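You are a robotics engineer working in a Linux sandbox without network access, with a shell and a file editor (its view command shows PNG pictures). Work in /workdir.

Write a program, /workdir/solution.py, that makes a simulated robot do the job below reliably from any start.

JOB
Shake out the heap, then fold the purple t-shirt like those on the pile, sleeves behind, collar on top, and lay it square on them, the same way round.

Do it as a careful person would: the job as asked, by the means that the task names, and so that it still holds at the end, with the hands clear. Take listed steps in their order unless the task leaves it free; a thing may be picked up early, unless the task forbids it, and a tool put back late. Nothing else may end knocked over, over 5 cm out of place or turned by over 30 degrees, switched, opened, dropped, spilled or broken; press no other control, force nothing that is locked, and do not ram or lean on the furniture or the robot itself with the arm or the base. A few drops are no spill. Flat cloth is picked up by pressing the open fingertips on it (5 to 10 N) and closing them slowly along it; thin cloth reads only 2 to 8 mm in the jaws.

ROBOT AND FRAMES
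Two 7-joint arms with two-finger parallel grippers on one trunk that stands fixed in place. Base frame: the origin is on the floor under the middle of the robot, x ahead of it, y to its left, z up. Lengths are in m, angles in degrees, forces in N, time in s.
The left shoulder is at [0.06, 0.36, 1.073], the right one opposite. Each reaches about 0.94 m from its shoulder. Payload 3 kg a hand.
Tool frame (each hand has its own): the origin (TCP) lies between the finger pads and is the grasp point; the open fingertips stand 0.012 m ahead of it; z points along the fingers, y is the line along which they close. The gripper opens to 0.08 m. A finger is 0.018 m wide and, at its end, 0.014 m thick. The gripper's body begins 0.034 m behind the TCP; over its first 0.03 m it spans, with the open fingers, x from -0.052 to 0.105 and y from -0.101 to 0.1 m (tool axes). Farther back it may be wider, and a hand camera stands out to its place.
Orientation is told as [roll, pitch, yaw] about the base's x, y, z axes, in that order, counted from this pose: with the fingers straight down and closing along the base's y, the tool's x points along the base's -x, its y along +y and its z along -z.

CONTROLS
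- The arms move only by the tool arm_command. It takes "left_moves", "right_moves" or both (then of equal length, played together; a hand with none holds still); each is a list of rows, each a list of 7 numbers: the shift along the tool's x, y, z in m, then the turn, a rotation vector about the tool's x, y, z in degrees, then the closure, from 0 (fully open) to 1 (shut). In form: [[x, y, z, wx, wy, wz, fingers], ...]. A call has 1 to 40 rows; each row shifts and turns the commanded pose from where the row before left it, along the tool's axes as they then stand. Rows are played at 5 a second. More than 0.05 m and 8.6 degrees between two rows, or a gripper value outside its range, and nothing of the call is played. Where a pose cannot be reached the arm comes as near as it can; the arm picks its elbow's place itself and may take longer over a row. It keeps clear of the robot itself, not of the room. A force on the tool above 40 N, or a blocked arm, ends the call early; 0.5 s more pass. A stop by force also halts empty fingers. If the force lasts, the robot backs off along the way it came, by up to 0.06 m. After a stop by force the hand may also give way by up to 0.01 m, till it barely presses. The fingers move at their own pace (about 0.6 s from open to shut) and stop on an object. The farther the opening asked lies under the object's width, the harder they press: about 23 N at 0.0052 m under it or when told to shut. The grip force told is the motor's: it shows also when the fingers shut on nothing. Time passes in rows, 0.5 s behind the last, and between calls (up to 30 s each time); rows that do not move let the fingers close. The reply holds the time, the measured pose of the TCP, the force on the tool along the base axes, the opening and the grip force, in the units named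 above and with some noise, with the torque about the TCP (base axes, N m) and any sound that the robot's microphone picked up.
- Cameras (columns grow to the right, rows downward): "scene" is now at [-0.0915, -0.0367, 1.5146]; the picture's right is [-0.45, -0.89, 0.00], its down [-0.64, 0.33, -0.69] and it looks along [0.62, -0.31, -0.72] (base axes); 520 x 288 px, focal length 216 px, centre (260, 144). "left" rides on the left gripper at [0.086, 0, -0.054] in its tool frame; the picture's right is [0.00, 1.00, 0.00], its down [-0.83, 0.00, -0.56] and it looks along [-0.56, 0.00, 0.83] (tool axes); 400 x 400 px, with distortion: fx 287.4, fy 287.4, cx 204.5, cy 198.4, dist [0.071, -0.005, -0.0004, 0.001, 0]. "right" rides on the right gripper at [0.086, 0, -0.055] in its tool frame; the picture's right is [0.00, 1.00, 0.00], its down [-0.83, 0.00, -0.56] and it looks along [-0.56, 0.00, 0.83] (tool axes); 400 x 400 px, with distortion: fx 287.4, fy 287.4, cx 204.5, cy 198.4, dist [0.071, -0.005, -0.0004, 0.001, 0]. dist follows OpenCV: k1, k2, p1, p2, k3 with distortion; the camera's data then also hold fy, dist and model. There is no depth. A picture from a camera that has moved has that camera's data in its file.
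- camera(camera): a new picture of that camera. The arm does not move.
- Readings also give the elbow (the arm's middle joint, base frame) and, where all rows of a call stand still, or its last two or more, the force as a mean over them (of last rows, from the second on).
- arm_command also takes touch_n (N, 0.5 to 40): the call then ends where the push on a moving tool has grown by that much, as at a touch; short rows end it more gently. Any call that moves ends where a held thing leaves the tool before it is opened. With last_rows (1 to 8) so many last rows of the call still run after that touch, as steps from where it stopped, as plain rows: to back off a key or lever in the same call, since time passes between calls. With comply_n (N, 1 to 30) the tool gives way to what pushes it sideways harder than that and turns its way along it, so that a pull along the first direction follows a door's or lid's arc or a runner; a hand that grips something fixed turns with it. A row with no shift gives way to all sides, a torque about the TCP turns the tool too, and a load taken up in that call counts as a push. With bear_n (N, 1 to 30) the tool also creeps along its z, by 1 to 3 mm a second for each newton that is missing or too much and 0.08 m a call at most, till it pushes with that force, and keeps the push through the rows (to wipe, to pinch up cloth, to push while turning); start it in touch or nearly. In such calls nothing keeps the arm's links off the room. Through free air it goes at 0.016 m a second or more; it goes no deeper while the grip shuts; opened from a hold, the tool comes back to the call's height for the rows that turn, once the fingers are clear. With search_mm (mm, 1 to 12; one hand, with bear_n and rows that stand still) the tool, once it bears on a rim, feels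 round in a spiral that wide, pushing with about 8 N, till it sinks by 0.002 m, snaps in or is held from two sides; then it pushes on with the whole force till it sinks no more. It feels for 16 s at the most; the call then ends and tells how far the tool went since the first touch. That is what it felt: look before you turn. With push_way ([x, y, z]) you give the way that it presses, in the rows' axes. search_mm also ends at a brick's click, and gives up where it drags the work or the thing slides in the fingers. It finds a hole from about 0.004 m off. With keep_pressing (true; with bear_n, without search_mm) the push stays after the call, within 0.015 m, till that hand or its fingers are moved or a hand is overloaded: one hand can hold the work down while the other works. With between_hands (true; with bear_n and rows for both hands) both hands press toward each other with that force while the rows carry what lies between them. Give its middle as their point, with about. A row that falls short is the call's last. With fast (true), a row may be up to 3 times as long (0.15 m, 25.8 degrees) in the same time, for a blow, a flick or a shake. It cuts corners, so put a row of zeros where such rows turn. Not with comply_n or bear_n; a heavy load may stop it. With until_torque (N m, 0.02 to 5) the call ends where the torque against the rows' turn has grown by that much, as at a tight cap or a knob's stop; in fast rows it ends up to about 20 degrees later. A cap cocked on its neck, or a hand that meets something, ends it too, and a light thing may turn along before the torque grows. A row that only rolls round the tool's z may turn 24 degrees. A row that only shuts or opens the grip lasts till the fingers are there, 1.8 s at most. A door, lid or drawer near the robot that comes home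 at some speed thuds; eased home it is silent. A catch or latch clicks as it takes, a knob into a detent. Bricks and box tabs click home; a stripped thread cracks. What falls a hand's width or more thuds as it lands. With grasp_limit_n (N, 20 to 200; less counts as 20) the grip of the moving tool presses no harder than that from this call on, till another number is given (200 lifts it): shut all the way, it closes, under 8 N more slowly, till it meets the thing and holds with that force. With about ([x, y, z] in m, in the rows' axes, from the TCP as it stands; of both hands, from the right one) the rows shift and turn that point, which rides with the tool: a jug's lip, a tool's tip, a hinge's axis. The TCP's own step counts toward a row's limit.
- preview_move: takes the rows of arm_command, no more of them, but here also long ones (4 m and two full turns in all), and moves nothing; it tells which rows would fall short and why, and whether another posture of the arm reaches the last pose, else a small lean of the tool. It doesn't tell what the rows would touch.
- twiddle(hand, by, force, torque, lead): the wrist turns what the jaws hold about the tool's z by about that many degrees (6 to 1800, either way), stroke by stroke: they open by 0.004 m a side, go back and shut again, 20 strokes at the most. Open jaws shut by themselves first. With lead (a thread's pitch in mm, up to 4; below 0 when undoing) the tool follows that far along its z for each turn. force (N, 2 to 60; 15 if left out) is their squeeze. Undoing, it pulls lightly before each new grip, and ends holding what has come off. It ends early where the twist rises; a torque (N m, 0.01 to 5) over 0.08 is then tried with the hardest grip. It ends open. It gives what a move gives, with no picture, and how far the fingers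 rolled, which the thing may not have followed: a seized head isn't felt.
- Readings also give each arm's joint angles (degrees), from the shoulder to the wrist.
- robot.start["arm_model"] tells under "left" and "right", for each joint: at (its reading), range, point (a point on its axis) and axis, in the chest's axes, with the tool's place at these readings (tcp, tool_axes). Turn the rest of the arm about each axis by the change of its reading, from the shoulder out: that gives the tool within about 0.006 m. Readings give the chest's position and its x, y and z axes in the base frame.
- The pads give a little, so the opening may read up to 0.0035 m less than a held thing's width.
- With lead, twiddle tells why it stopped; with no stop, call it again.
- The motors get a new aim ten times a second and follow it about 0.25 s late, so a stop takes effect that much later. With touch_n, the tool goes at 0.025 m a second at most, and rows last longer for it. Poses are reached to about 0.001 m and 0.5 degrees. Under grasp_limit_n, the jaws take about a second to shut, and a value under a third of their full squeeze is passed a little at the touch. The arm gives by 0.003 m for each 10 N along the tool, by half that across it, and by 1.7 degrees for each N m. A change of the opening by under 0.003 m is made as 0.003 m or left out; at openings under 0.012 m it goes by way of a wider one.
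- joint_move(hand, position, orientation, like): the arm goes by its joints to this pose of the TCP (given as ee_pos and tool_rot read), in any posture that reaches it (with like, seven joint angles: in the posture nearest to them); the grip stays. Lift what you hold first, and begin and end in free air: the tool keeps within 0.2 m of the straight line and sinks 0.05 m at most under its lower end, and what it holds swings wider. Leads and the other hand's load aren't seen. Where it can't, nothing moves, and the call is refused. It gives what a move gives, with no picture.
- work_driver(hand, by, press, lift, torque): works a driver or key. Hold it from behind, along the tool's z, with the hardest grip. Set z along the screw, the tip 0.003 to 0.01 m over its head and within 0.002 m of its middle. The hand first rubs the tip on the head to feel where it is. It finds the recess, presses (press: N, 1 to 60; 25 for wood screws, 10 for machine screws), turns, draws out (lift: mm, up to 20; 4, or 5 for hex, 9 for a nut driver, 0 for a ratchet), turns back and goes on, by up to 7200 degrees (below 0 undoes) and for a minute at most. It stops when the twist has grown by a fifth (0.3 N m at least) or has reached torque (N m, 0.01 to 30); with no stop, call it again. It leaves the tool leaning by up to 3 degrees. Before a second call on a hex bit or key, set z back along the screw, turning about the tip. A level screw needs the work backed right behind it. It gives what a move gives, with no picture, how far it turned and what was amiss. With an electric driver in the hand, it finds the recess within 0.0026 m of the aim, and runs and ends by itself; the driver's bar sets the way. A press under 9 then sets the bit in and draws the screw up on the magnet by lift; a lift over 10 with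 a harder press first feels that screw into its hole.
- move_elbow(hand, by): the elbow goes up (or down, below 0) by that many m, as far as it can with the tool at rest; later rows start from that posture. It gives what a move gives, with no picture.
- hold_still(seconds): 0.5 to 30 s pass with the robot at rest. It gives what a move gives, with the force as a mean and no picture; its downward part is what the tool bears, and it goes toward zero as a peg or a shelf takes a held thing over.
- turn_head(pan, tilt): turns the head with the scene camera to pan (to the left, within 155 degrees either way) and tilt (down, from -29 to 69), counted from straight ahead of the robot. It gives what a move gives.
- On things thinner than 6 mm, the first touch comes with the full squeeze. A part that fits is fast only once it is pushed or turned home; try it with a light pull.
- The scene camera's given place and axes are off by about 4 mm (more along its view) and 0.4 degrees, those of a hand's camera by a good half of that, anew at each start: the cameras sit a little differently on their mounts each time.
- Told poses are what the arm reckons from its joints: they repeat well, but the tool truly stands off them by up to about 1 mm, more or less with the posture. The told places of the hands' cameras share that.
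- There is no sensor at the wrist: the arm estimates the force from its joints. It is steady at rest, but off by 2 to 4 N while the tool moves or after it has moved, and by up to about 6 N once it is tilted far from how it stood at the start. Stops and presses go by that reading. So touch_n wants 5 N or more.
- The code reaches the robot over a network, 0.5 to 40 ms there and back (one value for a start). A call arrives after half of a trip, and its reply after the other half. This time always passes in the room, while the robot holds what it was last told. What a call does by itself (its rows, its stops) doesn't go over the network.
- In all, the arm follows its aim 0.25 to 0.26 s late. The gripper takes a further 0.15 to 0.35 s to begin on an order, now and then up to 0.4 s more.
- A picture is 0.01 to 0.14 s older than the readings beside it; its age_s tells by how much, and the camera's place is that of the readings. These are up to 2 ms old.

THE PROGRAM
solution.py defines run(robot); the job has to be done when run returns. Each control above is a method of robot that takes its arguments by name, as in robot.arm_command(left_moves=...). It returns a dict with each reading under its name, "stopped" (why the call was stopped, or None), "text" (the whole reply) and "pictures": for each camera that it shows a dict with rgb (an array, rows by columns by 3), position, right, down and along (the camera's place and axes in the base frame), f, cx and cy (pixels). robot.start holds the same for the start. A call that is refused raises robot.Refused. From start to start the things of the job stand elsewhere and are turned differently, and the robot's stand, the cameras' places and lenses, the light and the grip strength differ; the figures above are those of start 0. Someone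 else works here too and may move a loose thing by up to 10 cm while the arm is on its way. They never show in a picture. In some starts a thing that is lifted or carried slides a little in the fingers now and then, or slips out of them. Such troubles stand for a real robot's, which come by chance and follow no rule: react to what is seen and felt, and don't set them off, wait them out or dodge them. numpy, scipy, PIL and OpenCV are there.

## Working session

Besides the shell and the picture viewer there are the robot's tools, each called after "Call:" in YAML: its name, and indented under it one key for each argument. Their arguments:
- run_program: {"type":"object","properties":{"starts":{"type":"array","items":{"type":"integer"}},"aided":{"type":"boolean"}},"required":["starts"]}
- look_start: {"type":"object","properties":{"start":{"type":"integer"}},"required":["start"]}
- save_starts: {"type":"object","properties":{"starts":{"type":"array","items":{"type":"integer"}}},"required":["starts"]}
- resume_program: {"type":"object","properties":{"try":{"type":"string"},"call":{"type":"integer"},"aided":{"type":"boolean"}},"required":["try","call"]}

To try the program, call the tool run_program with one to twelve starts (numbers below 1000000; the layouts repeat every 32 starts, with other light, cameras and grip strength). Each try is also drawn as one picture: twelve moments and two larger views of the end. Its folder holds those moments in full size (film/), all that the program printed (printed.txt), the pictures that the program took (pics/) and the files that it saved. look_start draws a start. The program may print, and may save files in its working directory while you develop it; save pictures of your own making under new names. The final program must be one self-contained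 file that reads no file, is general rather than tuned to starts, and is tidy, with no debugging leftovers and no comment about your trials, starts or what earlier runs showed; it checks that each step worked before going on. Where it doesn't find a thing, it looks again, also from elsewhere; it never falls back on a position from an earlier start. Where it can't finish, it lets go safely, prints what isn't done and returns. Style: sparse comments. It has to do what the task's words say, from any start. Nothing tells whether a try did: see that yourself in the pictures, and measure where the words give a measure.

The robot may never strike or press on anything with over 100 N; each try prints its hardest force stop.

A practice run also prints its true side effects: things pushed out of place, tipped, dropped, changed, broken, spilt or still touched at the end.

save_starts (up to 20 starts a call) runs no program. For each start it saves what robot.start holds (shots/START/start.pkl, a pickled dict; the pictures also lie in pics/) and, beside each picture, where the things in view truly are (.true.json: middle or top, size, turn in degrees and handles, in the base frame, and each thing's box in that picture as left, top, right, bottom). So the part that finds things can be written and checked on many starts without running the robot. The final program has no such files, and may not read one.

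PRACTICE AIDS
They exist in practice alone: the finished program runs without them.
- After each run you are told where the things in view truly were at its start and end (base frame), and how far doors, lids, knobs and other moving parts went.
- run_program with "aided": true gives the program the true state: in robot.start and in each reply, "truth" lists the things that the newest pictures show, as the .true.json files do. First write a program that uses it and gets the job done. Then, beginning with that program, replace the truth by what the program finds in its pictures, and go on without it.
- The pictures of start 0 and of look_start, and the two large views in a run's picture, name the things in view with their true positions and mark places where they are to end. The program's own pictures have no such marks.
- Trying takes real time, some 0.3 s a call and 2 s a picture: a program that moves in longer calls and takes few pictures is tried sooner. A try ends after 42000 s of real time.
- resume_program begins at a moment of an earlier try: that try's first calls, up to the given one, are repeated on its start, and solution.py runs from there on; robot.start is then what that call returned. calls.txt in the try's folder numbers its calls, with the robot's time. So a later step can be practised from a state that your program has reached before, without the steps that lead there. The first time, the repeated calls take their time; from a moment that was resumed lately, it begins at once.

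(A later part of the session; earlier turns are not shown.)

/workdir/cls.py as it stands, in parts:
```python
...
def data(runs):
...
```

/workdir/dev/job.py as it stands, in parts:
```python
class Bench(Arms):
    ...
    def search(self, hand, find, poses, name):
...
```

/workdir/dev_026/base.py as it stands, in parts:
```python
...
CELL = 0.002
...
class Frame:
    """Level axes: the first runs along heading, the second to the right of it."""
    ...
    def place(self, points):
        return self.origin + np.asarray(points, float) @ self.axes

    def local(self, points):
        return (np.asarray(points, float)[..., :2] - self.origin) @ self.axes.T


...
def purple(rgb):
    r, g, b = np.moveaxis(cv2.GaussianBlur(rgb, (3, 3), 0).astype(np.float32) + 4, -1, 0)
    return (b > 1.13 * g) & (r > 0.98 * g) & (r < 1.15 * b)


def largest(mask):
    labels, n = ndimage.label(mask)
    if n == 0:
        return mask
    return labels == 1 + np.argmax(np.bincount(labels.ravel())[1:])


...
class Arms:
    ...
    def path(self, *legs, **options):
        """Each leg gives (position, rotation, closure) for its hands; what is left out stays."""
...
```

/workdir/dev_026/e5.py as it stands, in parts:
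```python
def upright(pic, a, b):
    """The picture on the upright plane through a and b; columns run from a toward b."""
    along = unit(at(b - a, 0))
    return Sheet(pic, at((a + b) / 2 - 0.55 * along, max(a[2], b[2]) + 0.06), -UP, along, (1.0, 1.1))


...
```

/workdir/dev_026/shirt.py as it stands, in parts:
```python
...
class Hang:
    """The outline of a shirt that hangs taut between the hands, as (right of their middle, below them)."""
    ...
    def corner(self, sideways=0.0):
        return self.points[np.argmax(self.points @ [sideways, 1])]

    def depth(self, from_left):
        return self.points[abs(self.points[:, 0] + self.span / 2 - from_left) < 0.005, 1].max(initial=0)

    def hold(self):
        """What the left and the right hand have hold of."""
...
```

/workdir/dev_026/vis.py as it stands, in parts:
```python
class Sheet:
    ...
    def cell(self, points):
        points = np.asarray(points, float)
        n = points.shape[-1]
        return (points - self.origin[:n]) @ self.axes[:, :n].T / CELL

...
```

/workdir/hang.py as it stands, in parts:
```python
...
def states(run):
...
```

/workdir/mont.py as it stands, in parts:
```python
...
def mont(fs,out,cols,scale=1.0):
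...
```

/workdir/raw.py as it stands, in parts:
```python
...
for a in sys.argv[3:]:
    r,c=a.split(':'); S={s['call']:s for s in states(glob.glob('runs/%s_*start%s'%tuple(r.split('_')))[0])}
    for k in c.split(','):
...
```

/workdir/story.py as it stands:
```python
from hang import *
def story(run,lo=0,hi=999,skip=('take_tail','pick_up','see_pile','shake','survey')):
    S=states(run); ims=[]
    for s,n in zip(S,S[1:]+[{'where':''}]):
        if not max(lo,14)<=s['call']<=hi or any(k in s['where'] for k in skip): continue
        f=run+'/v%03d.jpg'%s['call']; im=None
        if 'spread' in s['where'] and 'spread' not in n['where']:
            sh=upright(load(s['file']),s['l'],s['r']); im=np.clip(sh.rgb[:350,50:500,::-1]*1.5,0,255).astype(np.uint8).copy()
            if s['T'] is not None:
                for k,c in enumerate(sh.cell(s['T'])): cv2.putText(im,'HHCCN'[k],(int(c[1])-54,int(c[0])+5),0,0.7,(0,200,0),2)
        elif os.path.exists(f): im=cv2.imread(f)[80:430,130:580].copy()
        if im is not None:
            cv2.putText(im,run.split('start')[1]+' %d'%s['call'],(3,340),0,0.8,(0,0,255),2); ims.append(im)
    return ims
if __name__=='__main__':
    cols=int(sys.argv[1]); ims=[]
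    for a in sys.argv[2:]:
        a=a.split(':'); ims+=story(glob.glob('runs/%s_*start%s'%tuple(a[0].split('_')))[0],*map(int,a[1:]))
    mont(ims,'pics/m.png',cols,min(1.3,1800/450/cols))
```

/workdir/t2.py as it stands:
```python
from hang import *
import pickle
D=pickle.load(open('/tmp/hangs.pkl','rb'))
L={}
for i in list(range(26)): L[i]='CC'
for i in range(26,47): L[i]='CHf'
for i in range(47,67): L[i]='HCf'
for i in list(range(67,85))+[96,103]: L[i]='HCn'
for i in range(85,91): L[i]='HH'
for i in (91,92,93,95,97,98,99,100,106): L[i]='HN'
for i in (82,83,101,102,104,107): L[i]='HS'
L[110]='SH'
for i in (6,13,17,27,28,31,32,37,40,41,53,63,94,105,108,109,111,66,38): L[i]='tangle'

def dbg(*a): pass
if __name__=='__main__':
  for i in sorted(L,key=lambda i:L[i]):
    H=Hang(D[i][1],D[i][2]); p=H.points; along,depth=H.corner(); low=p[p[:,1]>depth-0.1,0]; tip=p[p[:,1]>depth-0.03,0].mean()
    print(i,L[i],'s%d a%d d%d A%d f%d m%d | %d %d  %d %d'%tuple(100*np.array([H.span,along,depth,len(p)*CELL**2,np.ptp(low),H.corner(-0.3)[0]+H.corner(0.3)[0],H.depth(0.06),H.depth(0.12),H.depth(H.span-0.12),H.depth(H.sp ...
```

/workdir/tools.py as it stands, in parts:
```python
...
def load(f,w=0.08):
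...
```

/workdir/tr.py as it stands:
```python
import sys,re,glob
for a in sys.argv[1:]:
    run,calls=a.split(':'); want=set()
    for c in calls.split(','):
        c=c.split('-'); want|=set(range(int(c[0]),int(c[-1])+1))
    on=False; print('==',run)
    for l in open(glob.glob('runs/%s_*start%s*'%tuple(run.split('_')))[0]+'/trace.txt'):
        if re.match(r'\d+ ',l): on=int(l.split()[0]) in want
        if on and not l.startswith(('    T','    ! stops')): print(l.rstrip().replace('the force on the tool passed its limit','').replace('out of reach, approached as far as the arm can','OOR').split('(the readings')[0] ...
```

View /workdir/pics/m.png

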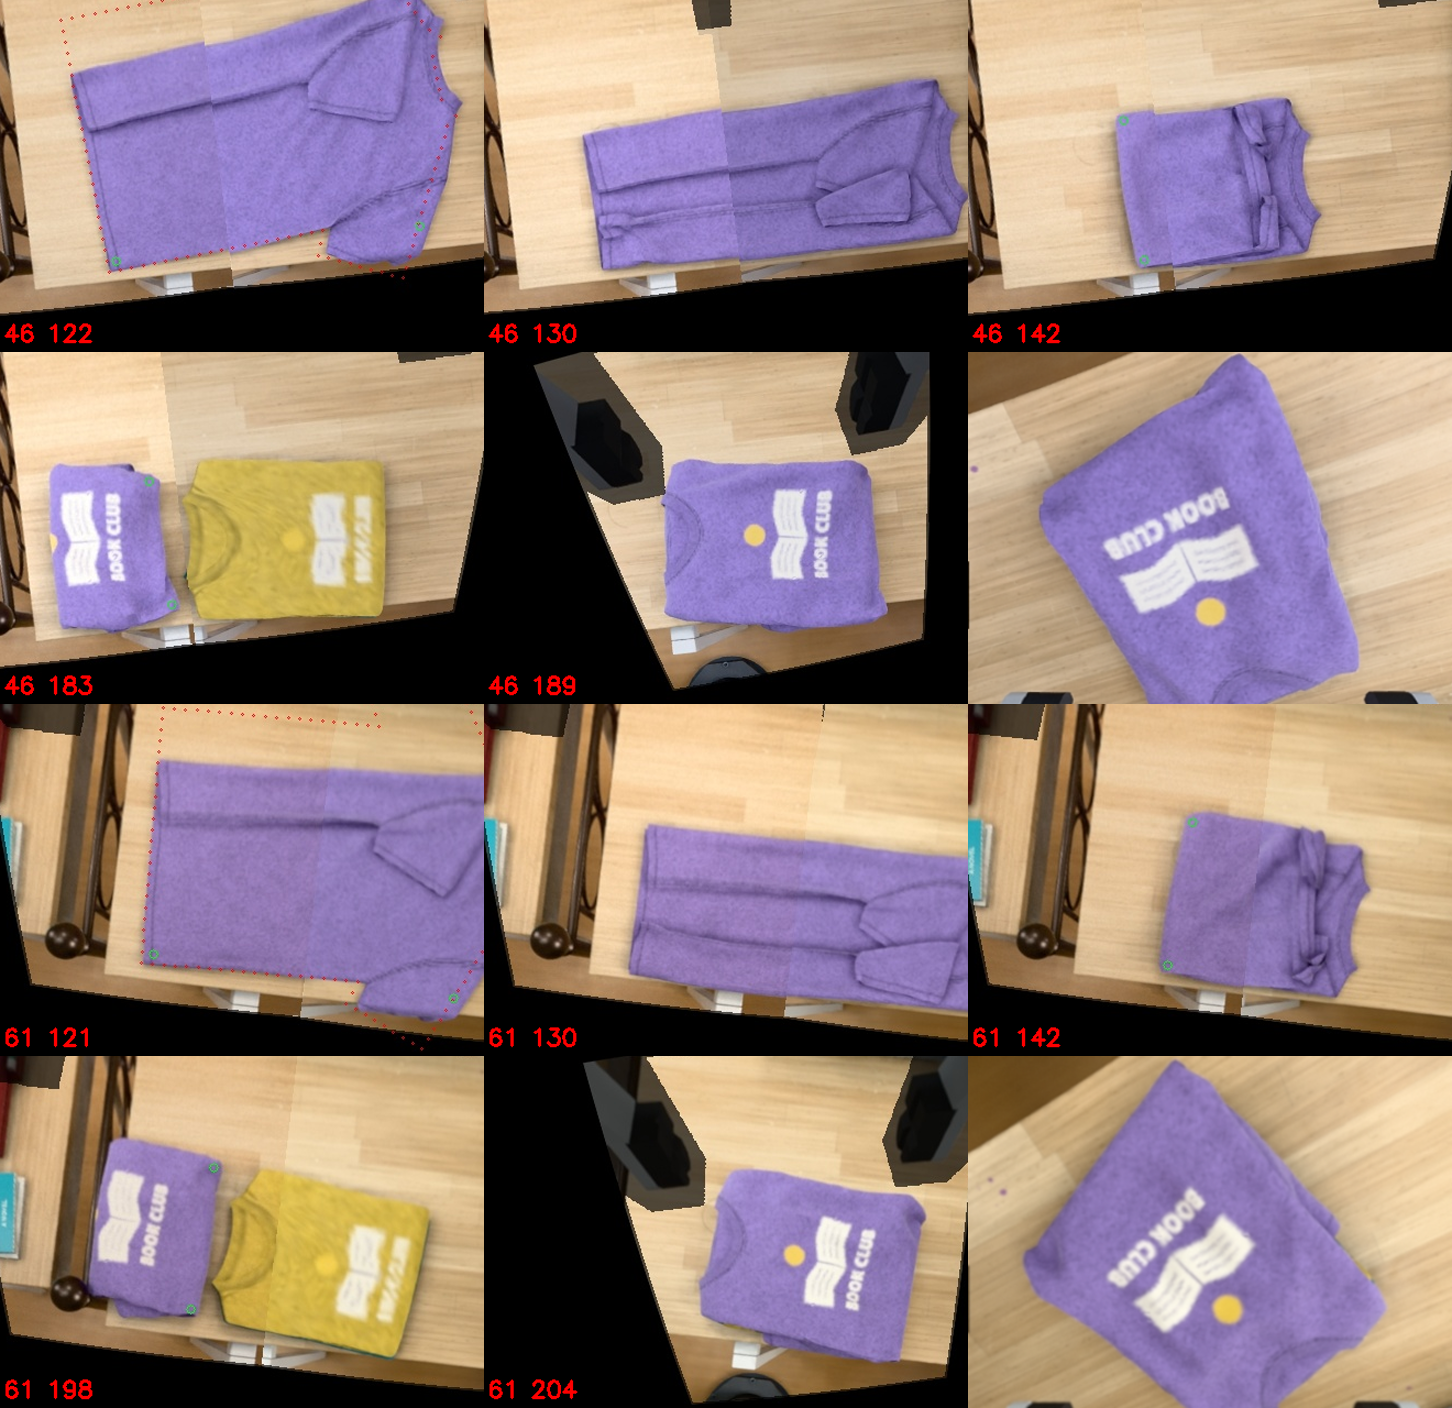

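```bash
cd /workdir && python3 - <<'EOF'
from hang import *
from story import story
ims=[]
def tile(run,k):
    S={s['call']:s for s in states(run)}; s=S[k]
    if 'shake' in s['where'] or 'spread' in s['where']:
        a,b=(s['l'],s['r']) if 'spread' in s['where'] else (s['r']+[0,.1,0],s['r']-[0,.1,0])
        sh=upright(load(s['file']),a,b); im=np.clip(sh.rgb[:430,70:480,::-1]*1.5,0,255).astype(np.uint8).copy(); off=(0,70); c=sh.cell(s['T']) if s['T'] is not None else []
    else:
        im=cv2.imread(run+'/v%03d.jpg'%k)[170:385,170:375]; im=cv2.resize(im,(410,430)); off=(340,340); c=[2*np.array([(1.15-p[0])/CELL,(0.45-p[1])/CELL]) for p in s['T']] if s['T'] is not None else []
    for j,q in enumerate(c): cv2.putText(im,'HhcCN'[j],(int(q[1]-off[1])-6,int(q[0]-off[0])+10),0,0.9,(0,200,0),2)
    cv2.putText(im,run[-2:]+' %d'%k,(3,420),0,0.9,(0,0,255),2); return im
for st,hi in ((59,112),(33,88)):
    run='runs/026_start%d'%st; S=states(run)
    for s,n in zip(S,S[1:]):
        w=s['where']
        if 22<s['call']<hi and ('shake' in w or 'take_tail' in w or 'spread' in w and 'spread' not in n['where']): ims.append(tile(run,s['call']))
mont(ims,'pics/m.png',9,0.48)
EOF
grep -h '^# hang' runs/026_start59/trace.txt runs/026_start33/trace.txt
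```

```text
# hang 0.7991 -0.08 0.278 0.0918 0.238 0.038
# hang 0.7836 0.002 0.342 0.1433 0.292 0.044
# hang 0.8 0.03 0.376 0.1423 0.25 0.122
# hang 0.7429 -0.052 0.34 0.1475 0.33 0.128
# hang 0.7548 -0.128 0.364 0.173 0.346 0.082
```

View /workdir/pics/m.png

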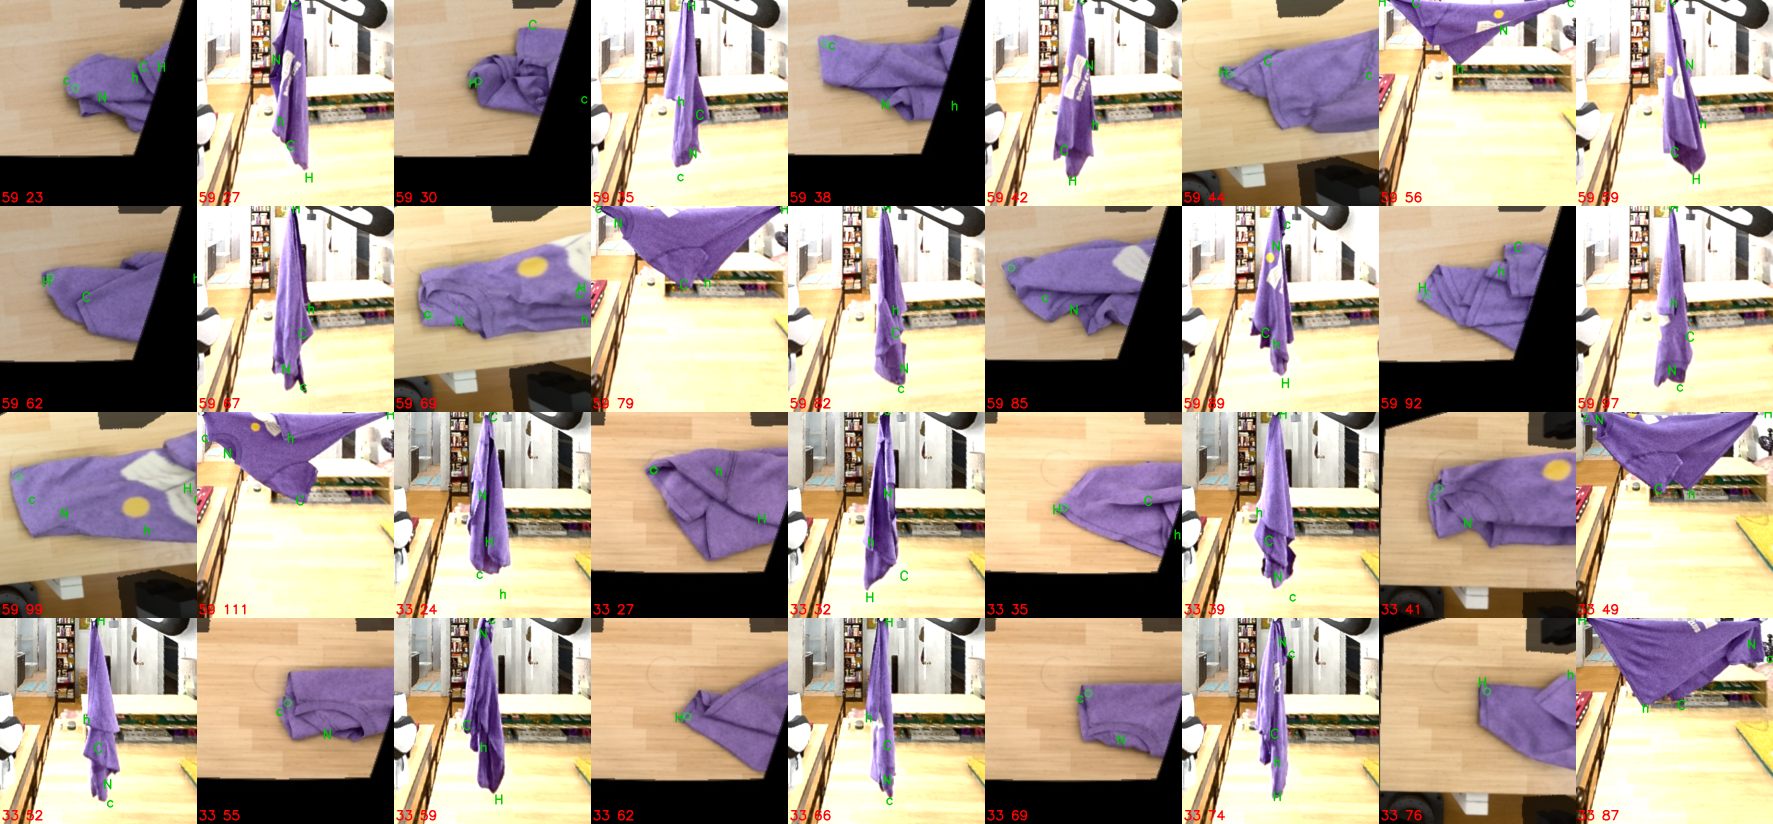

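```bash
cd /workdir && python3 tr.py 026_33:78,86,88,92-94 026_35:80-84 | sed 's/ e \[.*//'; grep '^# \(flat\|spread\)' runs/026_start41/trace.txt | tail -8 | cut -c1-200; python3 - <<'EOF'
from hang import *
from story import story
ims=story('runs/026_start33',88,95)+story('runs/026_start35',64,80)+story('runs/026_start35',100,118)+story('runs/026_start41',74,116)
mont(ims,'pics/m.png',5,0.72)
EOF
```

```text
== 026_33
78 176.4 grip<pinch<take_tail 10:16:47
    l [0.6571,-0.1147,0.7604] [0,-0,-135] F [0.1,-1.3,5.8] w 0.0049 11.5
    r [0.5881,-0.3594,1.302] [0,-20,-0] F [0,0.2,1.4] w 0.0038 36.9
86 185.8 spread<hang_by_tails<open_out 10:19:51
    l [0.551,0.2073,1.486] [0,-25,-62] F [0.2,-3.5,0.8] w 0.0049 11.6
    r [0.5338,-0.5465,1.487] [-10,-26,63] F [0,2.5,1.4] w 0.0038 36.3
88 189.8 take_shoulder<open_out<make_strip 10:20:59
    l [0.4496,0.1924,0.917] [0,0,-61] F [0.7,-2.1,-0.2] w 0.0046 11.2
    r [0.4348,-0.5614,0.9171] [-0,-0,59] F [-0.7,2.4,0.8] w 0.0038 36.7
92 197.5 pinch<take_shoulder<open_out 10:23:22
    l [0.4496,0.1928,0.917] [0,0,-61] F [0.8,-1.1,0.1] w 0.0046 10.6
    r [0.5247,-0.1896,0.7648] [0,-0,115] F [1.5,-1.2,1.9] w 0.0489 0.0
93 200.3 grip<pinch<take_shoulder 10:24:19
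    l [0.4495,0.193,0.917] [0,0,-61] F [0.8,-1.1,0] w 0.0046 10.4
    r [0.5255,-0.1897,0.7638] [0,0,115] F [-1,-0.5,4.9] w 0.0046 42.9
94 203.1 spread<take_shoulder<open_out 10:25:24 stopped in row 11 (left hand): the held thing left the tool; the commanded pose is now the measured one
    l [0.5441,0.1339,1.458] [0,-24,-61] F [0.4,-2.2,1.6] w 0.0 33.5
    r [0.5337,-0.4578,1.455] [-3,-24,63] F [0.1,-0.7,0.3] w 0.0046 43.3
# TROUBLE stopped in row 11 (left hand): the held thing left the tool; the commanded pose is now the measured one
== 026_35
80 141.1 look<view<overview ['right']
# flat Frame([0.7109,0.0599],-0.5) Frame([0.6802,0.0459],-4.4) [0.002,0.0125,0.0407] [0.1833,0.1837,0.1871,0.1909,0.196,0.2006,0.2044,0.2062,0.2101,0.2114,0.2056] 0
81 144.7 pinch<turn_over<make_strip 10:11:32
    l [0.5607,0.0395,0.771] [0,0,-94] F [0.3,-0.6,-1.8] w 0.044 0.1
    r [0.5065,-0.5531,0.7715] [0,6,86] F [1.4,-0.3,2] w 0.0447 0.1
82 147.2 grip<pinch<turn_over 10:12:19
    l [0.5618,0.0381,0.7679] [0,-0,-94] F [0.4,-1.8,6.1] w 0.0071 3.0
    r [0.5065,-0.5544,0.7683] [-0,6,86] F [-3,0.1,7.3] w 0.0073 2.7
83 148.9 grip<squeeze<pinch 10:13:08
    l [0.5618,0.0381,0.7679] [0,-0,-94] F [0.2,-1.7,6.3] w 0.0071 3.1
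    r [0.5066,-0.5544,0.7684] [-0,6,86] F [-3.1,-0.1,5.8] w 0.0073 2.6
84 150.3 spread<turn_over<make_strip 10:13:40 stopped in row 4 (left hand): the held thing left the tool; the commanded pose is now the measured one
    l [0.5603,0.0428,0.938] [1,-2,-92] F [-1.5,-3.7,-1.3] w 0.0 11.6
    r [0.5059,-0.5481,0.9413] [-1,4,83] F [-1.8,0.4,1.6] w 0.0036 21.3
# TROUBLE stopped in row 4 (left hand): the held thing left the tool; the commanded pose is now the measured one
# spread 0.5907 0.056 0.3336
# spread 0.6299 0 0.7701
# flat Frame([0.715,0.0784],2.0) Frame([0.6594,0.0479],5.6) [0.0101,0.0426,0.0691] [0.158,0.1523,0.1518,0.15,0.1501,0.1579,0.1577,0.1576,0.1577,0.1571,0.1542] 1314
# spread 0.5525 0.088 0.189
# spread 0.5925 0.054 0.5412
# spread 0.6303 0.02 1.062
# spread 0.6453 0.004 1.403
# flat Frame([0.715,0.0784],2.0) Frame([0.8067,0.0618],-1.9) [0.0086,0.0267,0.0709] [0.0162,0.0222,0.016,0.016,0.016,0.0648,0.0713,0.077,0.0827,0.0895,0.088] 424
```

View /workdir/pics/m.png

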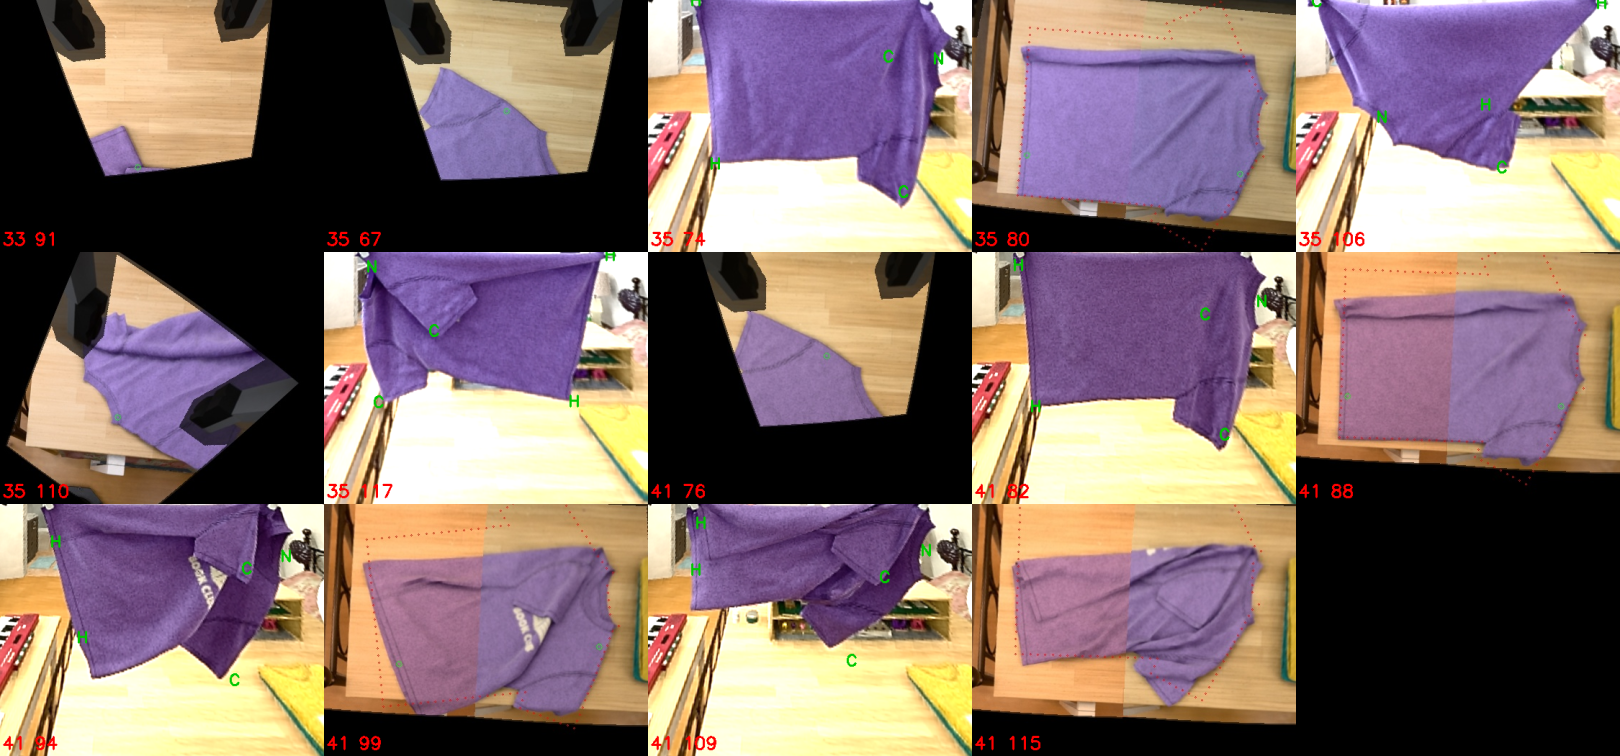

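```bash
cd /workdir && cat > jaws.py <<'EOF'
import re,glob,sys
pat=sys.argv[1]
for run in sorted(sum((glob.glob('runs/%s*'%r) for r in sys.argv[2:]),[])):
    C=re.findall(r'\n(\d+) (\S+) (\S+)[^\n]*\n    l (\S+) \S+ F (\S+) w (\S+) (\S+)[^\n]*\n    r (\S+) \S+ F (\S+) w (\S+) (\S+)',open(run+'/trace.txt').read())
    m=re.search(r'# survey (\S+)',open(run+'/trace.txt').read()); top=float(m[1]) if m else 0.7487
    for i,c in enumerate(C):
        if c[2].startswith('grip<pinch') and re.search(pat,c[2]):
            k=3 if 'squeeze' in C[i+1][2] else 2; out=''
            for o in (3,7):
                if float(C[i-1][o+2])>0.02: out+='  | z%2.0f '%(1000*(eval(c[o])[2]-top-0.012))+' '.join('%.1f/%-2.0f'%(1000*float(d[o+2]),float(d[o+3])) for d in C[i:i+k])
            print(run[5:].replace('_start','/'),c[0],c[2][11:],out)
EOF
python3 jaws.py 'turn_over|fold_side|take_end' 018 026; python3 tr.py 026_35:82 | tail -3; grep -A6 '^82 ' runs/026_start35/calls.txt | cut -c1-400 | head -3
```

```text
018/0 81 turn_over   | z 3 6.5/3  6.5/3  3.8/23  | z 4 3.8/23 3.8/23 3.8/23
018/0 93 turn_over   | z 3 6.8/3  6.8/3  3.4/23  | z 4 3.4/23 3.4/23 3.4/23
018/0 105 fold_side   | z 5 4.2/8  3.8/8  3.8/8   | z 3 4.2/23 4.2/23 4.2/23
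018/4 117 turn_over   | z 5 6.5/4  6.5/4  3.7/25  | z 3 5.4/3  5.4/3  2.9/24
018/4 129 turn_over   | z 4 7.1/4  7.0/3  3.6/25  | z 3 3.7/25 3.7/25 3.7/26
018/4 139 turn_over   | z 4 7.5/3  3.4/22 3.4/22  | z 3 6.0/3  3.4/25 3.4/25
018/4 151 fold_side   | z 6 2.7/6  2.7/6  2.7/6   | z 3 2.6/6  2.6/6  2.6/5 
018/6 114 turn_over   | z 3 3.5/29 3.5/29  | z 4 3.2/29 3.2/29
018/6 126 turn_over   | z 4 3.0/29 3.0/29  | z 4 3.5/29 3.5/29
018/6 137 turn_over   | z 3 3.0/28 3.0/29 3.0/29  | z 4 6.7/4  6.7/4  3.2/29
018/6 150 turn_over   | z 4 3.7/29 3.7/29 3.5/28  | z 4 7.3/4  7.3/4  3.5/29
026/35 82 turn_over   | z 4 7.1/3  7.1/3  0.0/12  | z 4 7.3/3  7.3/3  3.6/21
026/41 90 turn_over   | z 3 2.3/39 2.0/39  | z 5 3.5/39 3.5/39
026/41 101 turn_over   | z 3 3.1/39 3.1/39  | z 4 3.1/39 3.1/39
026/46 89 turn_over   | z 3 4.5/7  4.5/8  4.3/7   | z 3 3.0/44 3.0/44 3.0/44
026/46 103 turn_over   | z 3 3.4/44 3.4/44 3.4/44  | z 4 5.4/8  5.4/7  5.1/6 
026/46 115 turn_over   | z 4 3.4/44 3.4/44  | z 4 3.0/44 3.0/44
026/46 124 fold_side   | z 5 3.2/14 3.0/14  | z 3 2.2/17 2.2/18
026/46 133 take_end   | z 5 3.8/12 3.8/11 3.4/9   | z 6 3.8/37 3.8/37 3.8/37
026/46 144 take_end   | z 9 3.8/44 3.8/44  | z10 2.2/44 2.2/44
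026/46 185 take_end   | z12 4.2/44 4.2/44  | z 9 2.2/23 2.2/23
026/61 99 turn_over   | z 3 3.8/22 3.8/22 3.6/22  | z 2 6.3/3  6.3/3  3.6/22
026/61 111 turn_over   | z 3 5.5/4  5.5/3  3.8/22  | z 2 3.2/9  3.4/9  2.5/7 
026/61 123 fold_side   | z 5 2.5/18 2.5/19 2.5/19  | z 2 4.6/7  4.6/6  4.6/6 
026/61 133 take_end   | z 4 2.3/9  2.3/9  2.3/9   | z 6 6.3/11 6.3/11 5.5/22
026/61 144 take_end   | z 8 3.4/9  3.4/10 2.9/8   | z 9 4.0/22 4.0/22 4.0/22
026/61 200 take_end   | z16 3.6/22 3.4/22  | z10 4.6/17 4.2/16
82 147.2 grip<pinch<turn_over 10:12:19
    l [0.5618,0.0381,0.7679] [0,-0,-94] F [0.4,-1.8,6.1] w 0.0071 3.0 e [0.28,0.22,1.28] q [33,37,-0,115,0,28,-62]
    r [0.5065,-0.5544,0.7683] [-0,6,86] F [-3,0.1,7.3] w 0.0073 2.7 e [0.26,-0.43,1.32] q [-16,26,-7,139,-10,13,-98]
82 147.2 s arm_command
83 148.9 s arm_command
84 150.3 s arm_command
```

```bash
cd /workdir && cat > t6.py <<'EOF'
from t2 import *
import tools,cls; tools.dbg=lambda *a:None
def f(m,s):
    H=Hang(m,s); p=H.points; along,depth=H.corner(); low=p[p[:,1]>depth-0.1,0]
    return 100*np.array([H.span,along,depth,len(p)*CELL**2,np.ptp(low),H.depth(0.06),H.depth(0.12),H.depth(0.22),H.depth(H.span-0.22),H.depth(H.span-0.12),H.depth(H.span-0.02)])
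np.set_printoptions(linewidth=200,formatter={'float':lambda x:'%3.0f'%x})
print('span along depth area foot | 6 12 22 | -22 -12 -2')
for k in ('CC','CHf','HCf','HCn','HH','HS'):
    F=np.array([f(D[i][1],D[i][2]) for i in L if L[i]==k]); print(k.ljust(4),F.min(0),np.median(F,0),F.max(0))
for i in L:
    if L[i] in('tangle','HN') and D[i][2]>0.6: print(L[i],D[i][3],f(D[i][1],D[i][2]))
for d in cls.data(sorted(glob.glob('runs/026*'))): print(d[0],d[3],f(d[1],d[2]),Hang(d[1],d[2]).hold())
EOF
python3 t6.py
```

```text
span along depth area foot | 6 12 22 | -22 -12 -2
CC   [ 46 -23  48  20  35   4  45  46  47   9   1] [ 63  -6  53  23  44  11  51  51  51  48   3] [ 71  20  55  26  46  55  55  55  55  54  20]
CHf  [ 64   1  36  15  26   4  14  28  18   9   1] [ 76   8  42  19  33  16  26  34  23  12   3] [ 79  12  50  21  38  25  32  43  50  18   6]
HCf  [ 65 -23  35  16  26   4  10  23  22   8   1] [ 76 -14  43  17  33   7  13  34  32  19   3] [ 80  -2  49  22  38  17  35  47  41  35  10]
HCn  [ 47  -0  48  19  10   1   7  30  39  28   1] [ 56  11  62  23  18  42  44  47  60  52  17] [ 62  17  67  28  43  50  50  58  67  63  45]
HH   [ 37 -14  61  19  31  50  58  57  57  61  49] [ 41   5  64  23  36  57  61  61  61  62  56] [ 44   7  65  26  47  64  65  64  62  63  57]
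HS   [ 60  18  50  23  16  33  37  40  40  50  38] [ 61  22  56  29  17  44  44  43  42  52  46] [ 63  26  61  31  18  47  46  45  46  61  55]
tangle C-01 C+01  [ 70  -8  35  13  21  18  21  31  16   8   2]
tangle C-02 C+02  [ 71  -4  38  14  18  13  19  29  18   6   4]
tangle C+01 C-01  [ 69  -9  30  11  22   9  15  26  14   7   0]
tangle C-01 H+06  [ 77   8  30  13  21   5  10  17  22  15  11]
tangle C-02 H+02  [ 79   6  29  12  49  18  21  19  18   8   2]
tangle C+15 H-01  [ 74   0  37  18  36  18  24  30  30  14   1]
tangle C-01 H+02  [ 74  13  25   9  25   3   6  10  23  14   6]
tangle C-01 H+03  [ 78   3  34  12  23  10  18  25  10   5   2]
tangle H-02 C+01  [ 76  -9  29  10  22  10  11  22   9   7   2]
tangle H-03 C+01  [ 69 -30  20   9  49  20  20  17  11   7   0]
tangle H+02 C-12  [ 79  -5  36  15  26   7  13  25  16  14   8]
HN H-01 N 02  [ 74 -16  39  19  26  15  26  39  24  25   0]
HN H+02 N 02  [ 63 -25  39  13  22  39  38  32  20  17   0]
HN H-01 N 03  [ 66 -15  41  17  23  18  31  39  23  20  19]
HN H-01 N 06  [ 73   2  32  17  56   5  30  30  25  29  13]
HN H-02 N 07  [ 70   2  34  16  53   3  25  30  26  30  16]
HN H-01 N 07  [ 75 -20  40  21  56  16  29  39  25  31  14]
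HN H-01 N 06  [ 72 -15  33  17  54   7  19  33  27  29  21]
HN H-01 N 09  [ 72   1  33  16  50   4  15  29  27  31  12]
HN H-02 N 06  [ 70 -22  36  18  55  19  34  33  24  28   6]
tangle H-01 N 08  [ 74 -13  29  10  23   7  15  28   9   8   8]
tangle N 03 H-18  [ 63 -20  32  10  16  21  32  27  13   9   2]
tangle N 13 H+10  [ 75   2  29  12  41  11  21  18  19  10   3]
026/33:49 C-02 H+01  [ 74  -5  34  15  33  13  19  27  23  13   0] tangle
026/33:87 H+01 N 12  [ 75 -13  36  17  35   8  18  34  26  19  18] hem and far cuff
026/35:37 C-01 H+01  [ 79  10  46  22  36  21  28  38  24  13   3] cuff and far hem
026/35:49 C-01 C+01  [ 71  19  51  25  45   9  33  49  50  19   5] cuffs
026/35:63 H-01 C+01  [ 80 -15  44  18  31   8  13  33  28  10   3] hem and far cuff
026/35:74 H-01 N 17  [ 63  25  57  30  16  45  45  44  43  53  51] hem and shoulder
026/35:106 C+01 H-01  [ 78   9  47  23  36  20  30  40  36  15   4] cuffs
026/35:117 N 04 H-01  [ 67 -27  42  23  60  42  39  33  39  41   4] tangle
026/41:46 C-01 H+01  [ 80   6  41  20  36  19  28  36  18   7   0] cuff and far hem
026/41:60 C-01 C+00  [ 70  16  50  24  44   9  48  49  50  11   2] cuffs
026/41:72 H-04 C+00  [ 78 -16  44  18  30   8  15  39  26   9   1] hem and far cuff
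026/41:82 H-04 N 14  [ 63  23  54  27  17  42  42  41  40  51  40] hem and shoulder
026/46:45 H+01 C-02  [ 71  -8  47  21  38   9  18  46  43  35   2] cuffs
026/46:57 C+01 C-02  [ 70 -18  47  21  44   8  12  47  44  44   0] cuffs
026/46:70 H+02 C-02  [ 74 -16  45  21  37   8  15  45  39  34   2] hem and far cuff
026/46:81 H+02 C+17  [ 61  22  53  28  18  42  42  42  42  52  45] hem and shoulder
026/59:56 H+00 C-01  [ 80  -8  28   9  24   4  10  19   9   5   0] tangle
026/59:79 C-01 H+01  [ 78   0  34  14  29   4  14  24  20  11   3] tangle
026/59:111 C-10 H+01  [ 80   3  38  14  25  12  18  27  12   6   1] tangle
026/61:54 C-01 H+01  [ 80  11  46  22  36  18  29  38  35  13   4] cuff and far hem
026/61:67 C-01 C+00  [ 72  -9  51  25  44  10  19  50  51  36   4] cuffs
026/61:81 H-00 C+00  [ 80 -13  43  18  31   7  12  22  29  14   2] hem and far cuff
026/61:92 H-00 C-18  [ 63  23  56  29  16  46  45  44  44  53  44] hem and shoulder
```

```bash
cd /workdir && cat > edges.py <<'EOF'
from hang import *
import tools; tools.dbg=lambda *a:None
np.set_printoptions(linewidth=220,formatter={'float':lambda x:'%4.0f'%(1000*x)})
def pts(f):
    m=ndimage.binary_fill_holes(largest(ndimage.binary_opening(purple(cv2.imread(f)[...,::-1].copy()),iterations=2)))
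    return np.array([1.15,0.45])-np.argwhere(m)*CELL
for a in sys.argv[1:]:
    run=glob.glob('runs/%s_*start%s'%tuple(a.split('_')))[0]; txt=open(run+'/trace.txt').read(); S=states(run); print('==',a)
    ks=[i for i,s in enumerate(S) if 'glance<fold_across' in s['where']]
    if len(ks)<2: continue
    k=ks[-2]; tail=txt[txt.index('\n%d '%S[k]['call']):]
    F=eval(re.search(r'# corners (Frame\(\S+\))',tail)[1])
    for s in S[k-1:]:
        f=run+'/v%03d.jpg'%s['call']
        if not os.path.exists(f): continue
        if 'judge' in s['where']:
            P=eval(re.findall(r'# pile (Frame\(\S+\))',txt[:txt.index('\n%d '%s['call'])])[-1]); F=Frame(P.place([0.193,0]),P.heading-90)
        p=F.local(pts(f)); lo,hi=p[:,1].min(),p[:,1].max()
        if 'glance' in s['where']: lo=hi-0.25
        st=np.linspace(lo+0.025,hi-(0.025 if 'judge' in s['where'] else 0.06),6); E=np.array([[g(p[abs(p[:,1]-v)<0.01,0]) for v in st] for g in (np.min,np.max)])
        print(s['call'],s['where'][5:11],np.array([lo,hi]),E[0],E[1],*(() if s['T'] is None else ('N',F.local(s['T'][4]),'H',F.local(s['T'][:2]).ravel())))
        if 'judge' in s['where']: break
    print([l for l in txt[:txt.index('\n%d '%s['call'])].split('\n') if l.startswith(('    P','# pile'))][-3:])
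EOF
python3 edges.py 026_46 026_61
```

```text
== 026_46
130 view<o [-330  352] [-126 -133 -143 -144 -147 -145] [ 126  132  136  131  137  144] N [  -1  330] H [ -49 -325   12 -317]
131 glance [  98  348] [-118 -120 -121 -119 -119 -118] [ 167  167  169  172  175  176] N [  -1  330] H [ -49 -325   12 -317]
136 glance [-160   90] [-121 -123 -124 -123 -122 -121] [ 163  164  167  169  173  173] N [  -1   72] H [ -63 -428   58 -417]
142 view<o [-242  109] [-135 -144 -145 -148 -149 -147] [ 148  147  136  136  140  141] N [  -3   89] H [ -49    6   52   29]
146 glance [-498 -248] [ 134  -67 -104 -110 -110 -113] [ 457  447  376  301  225  184] N [  12 -262] H [ -65 -308   42 -298]
152 view<o [-431 -211] [-126 -132 -141 -145 -140 -136] [ 172  171  163  162  159  157] N [  10 -261] H [ -64 -306   40 -296]
183 view<o [-431 -214] [-126 -132 -141 -145 -140 -136] [ 172  171  164  162  159  157] N [  10 -261] H [ -64 -306   40 -296]
189 view<j [  -2  408] [-140 -148 -150 -164 -154 -146] [ 144  144  140  144  146  120] N [   5   -6] H [-101  164   52   86]
['    P y [0.612, -0.241, 0.768] 90.0', '    P t [0.62, -0.234, 0.748] 89.0', '# pile Frame([0.606,-0.247],90.0) [0.35,0.272]']
== 026_61
130 view<o [-329  353] [-137 -146 -148 -142 -140 -140] [ 138  137  136  138  135  139] N [  -6  337] H [ -47 -313   39 -309]
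131 glance [ 107  357] [-140 -142 -141 -141 -140 -141] [ 141  140  139  140  138  141] N [  -6  337] H [ -47 -313   39 -309]
136 glance [-145  105] [-130 -131 -130 -130 -130 -131] [ 149  148  148  148  149  151] N [   5   86] H [ -69 -426   75 -409]
142 view<o [-246  119] [-124 -131 -135 -131 -134 -136] [ 147  174  170  166  162  141] N [  -3   97] H [ -53   53   65   28]
147 glance [-493 -243] [ -26  -67  -86  -89  -87  -88] [ 479  413  338  253  211  188] N [  46 -265] H [ -29 -327  116 -322]
153 view<o [-447 -220] [ -91 -105 -123 -120 -118 -111] [ 195  203  198  195  192  188] N [  45 -259] H [ -29 -318  114 -319]
198 view<o [-448 -220] [ -93 -103 -123 -121 -118 -112] [ 195  201  198  195  192  188] N [  45 -259] H [ -29 -318  114 -319]
204 view<j [  13  401] [-131 -133 -154 -148 -145 -139] [ 142  155  155  155  164  160] N [   6   12] H [ -94  142   75  126]
['    P y [0.573, -0.306, 0.772] 77.0', '    P t [0.579, -0.301, 0.751] 76.0', '# pile Frame([0.5694,-0.3102],76.6) [0.3476,0.2726]']
```

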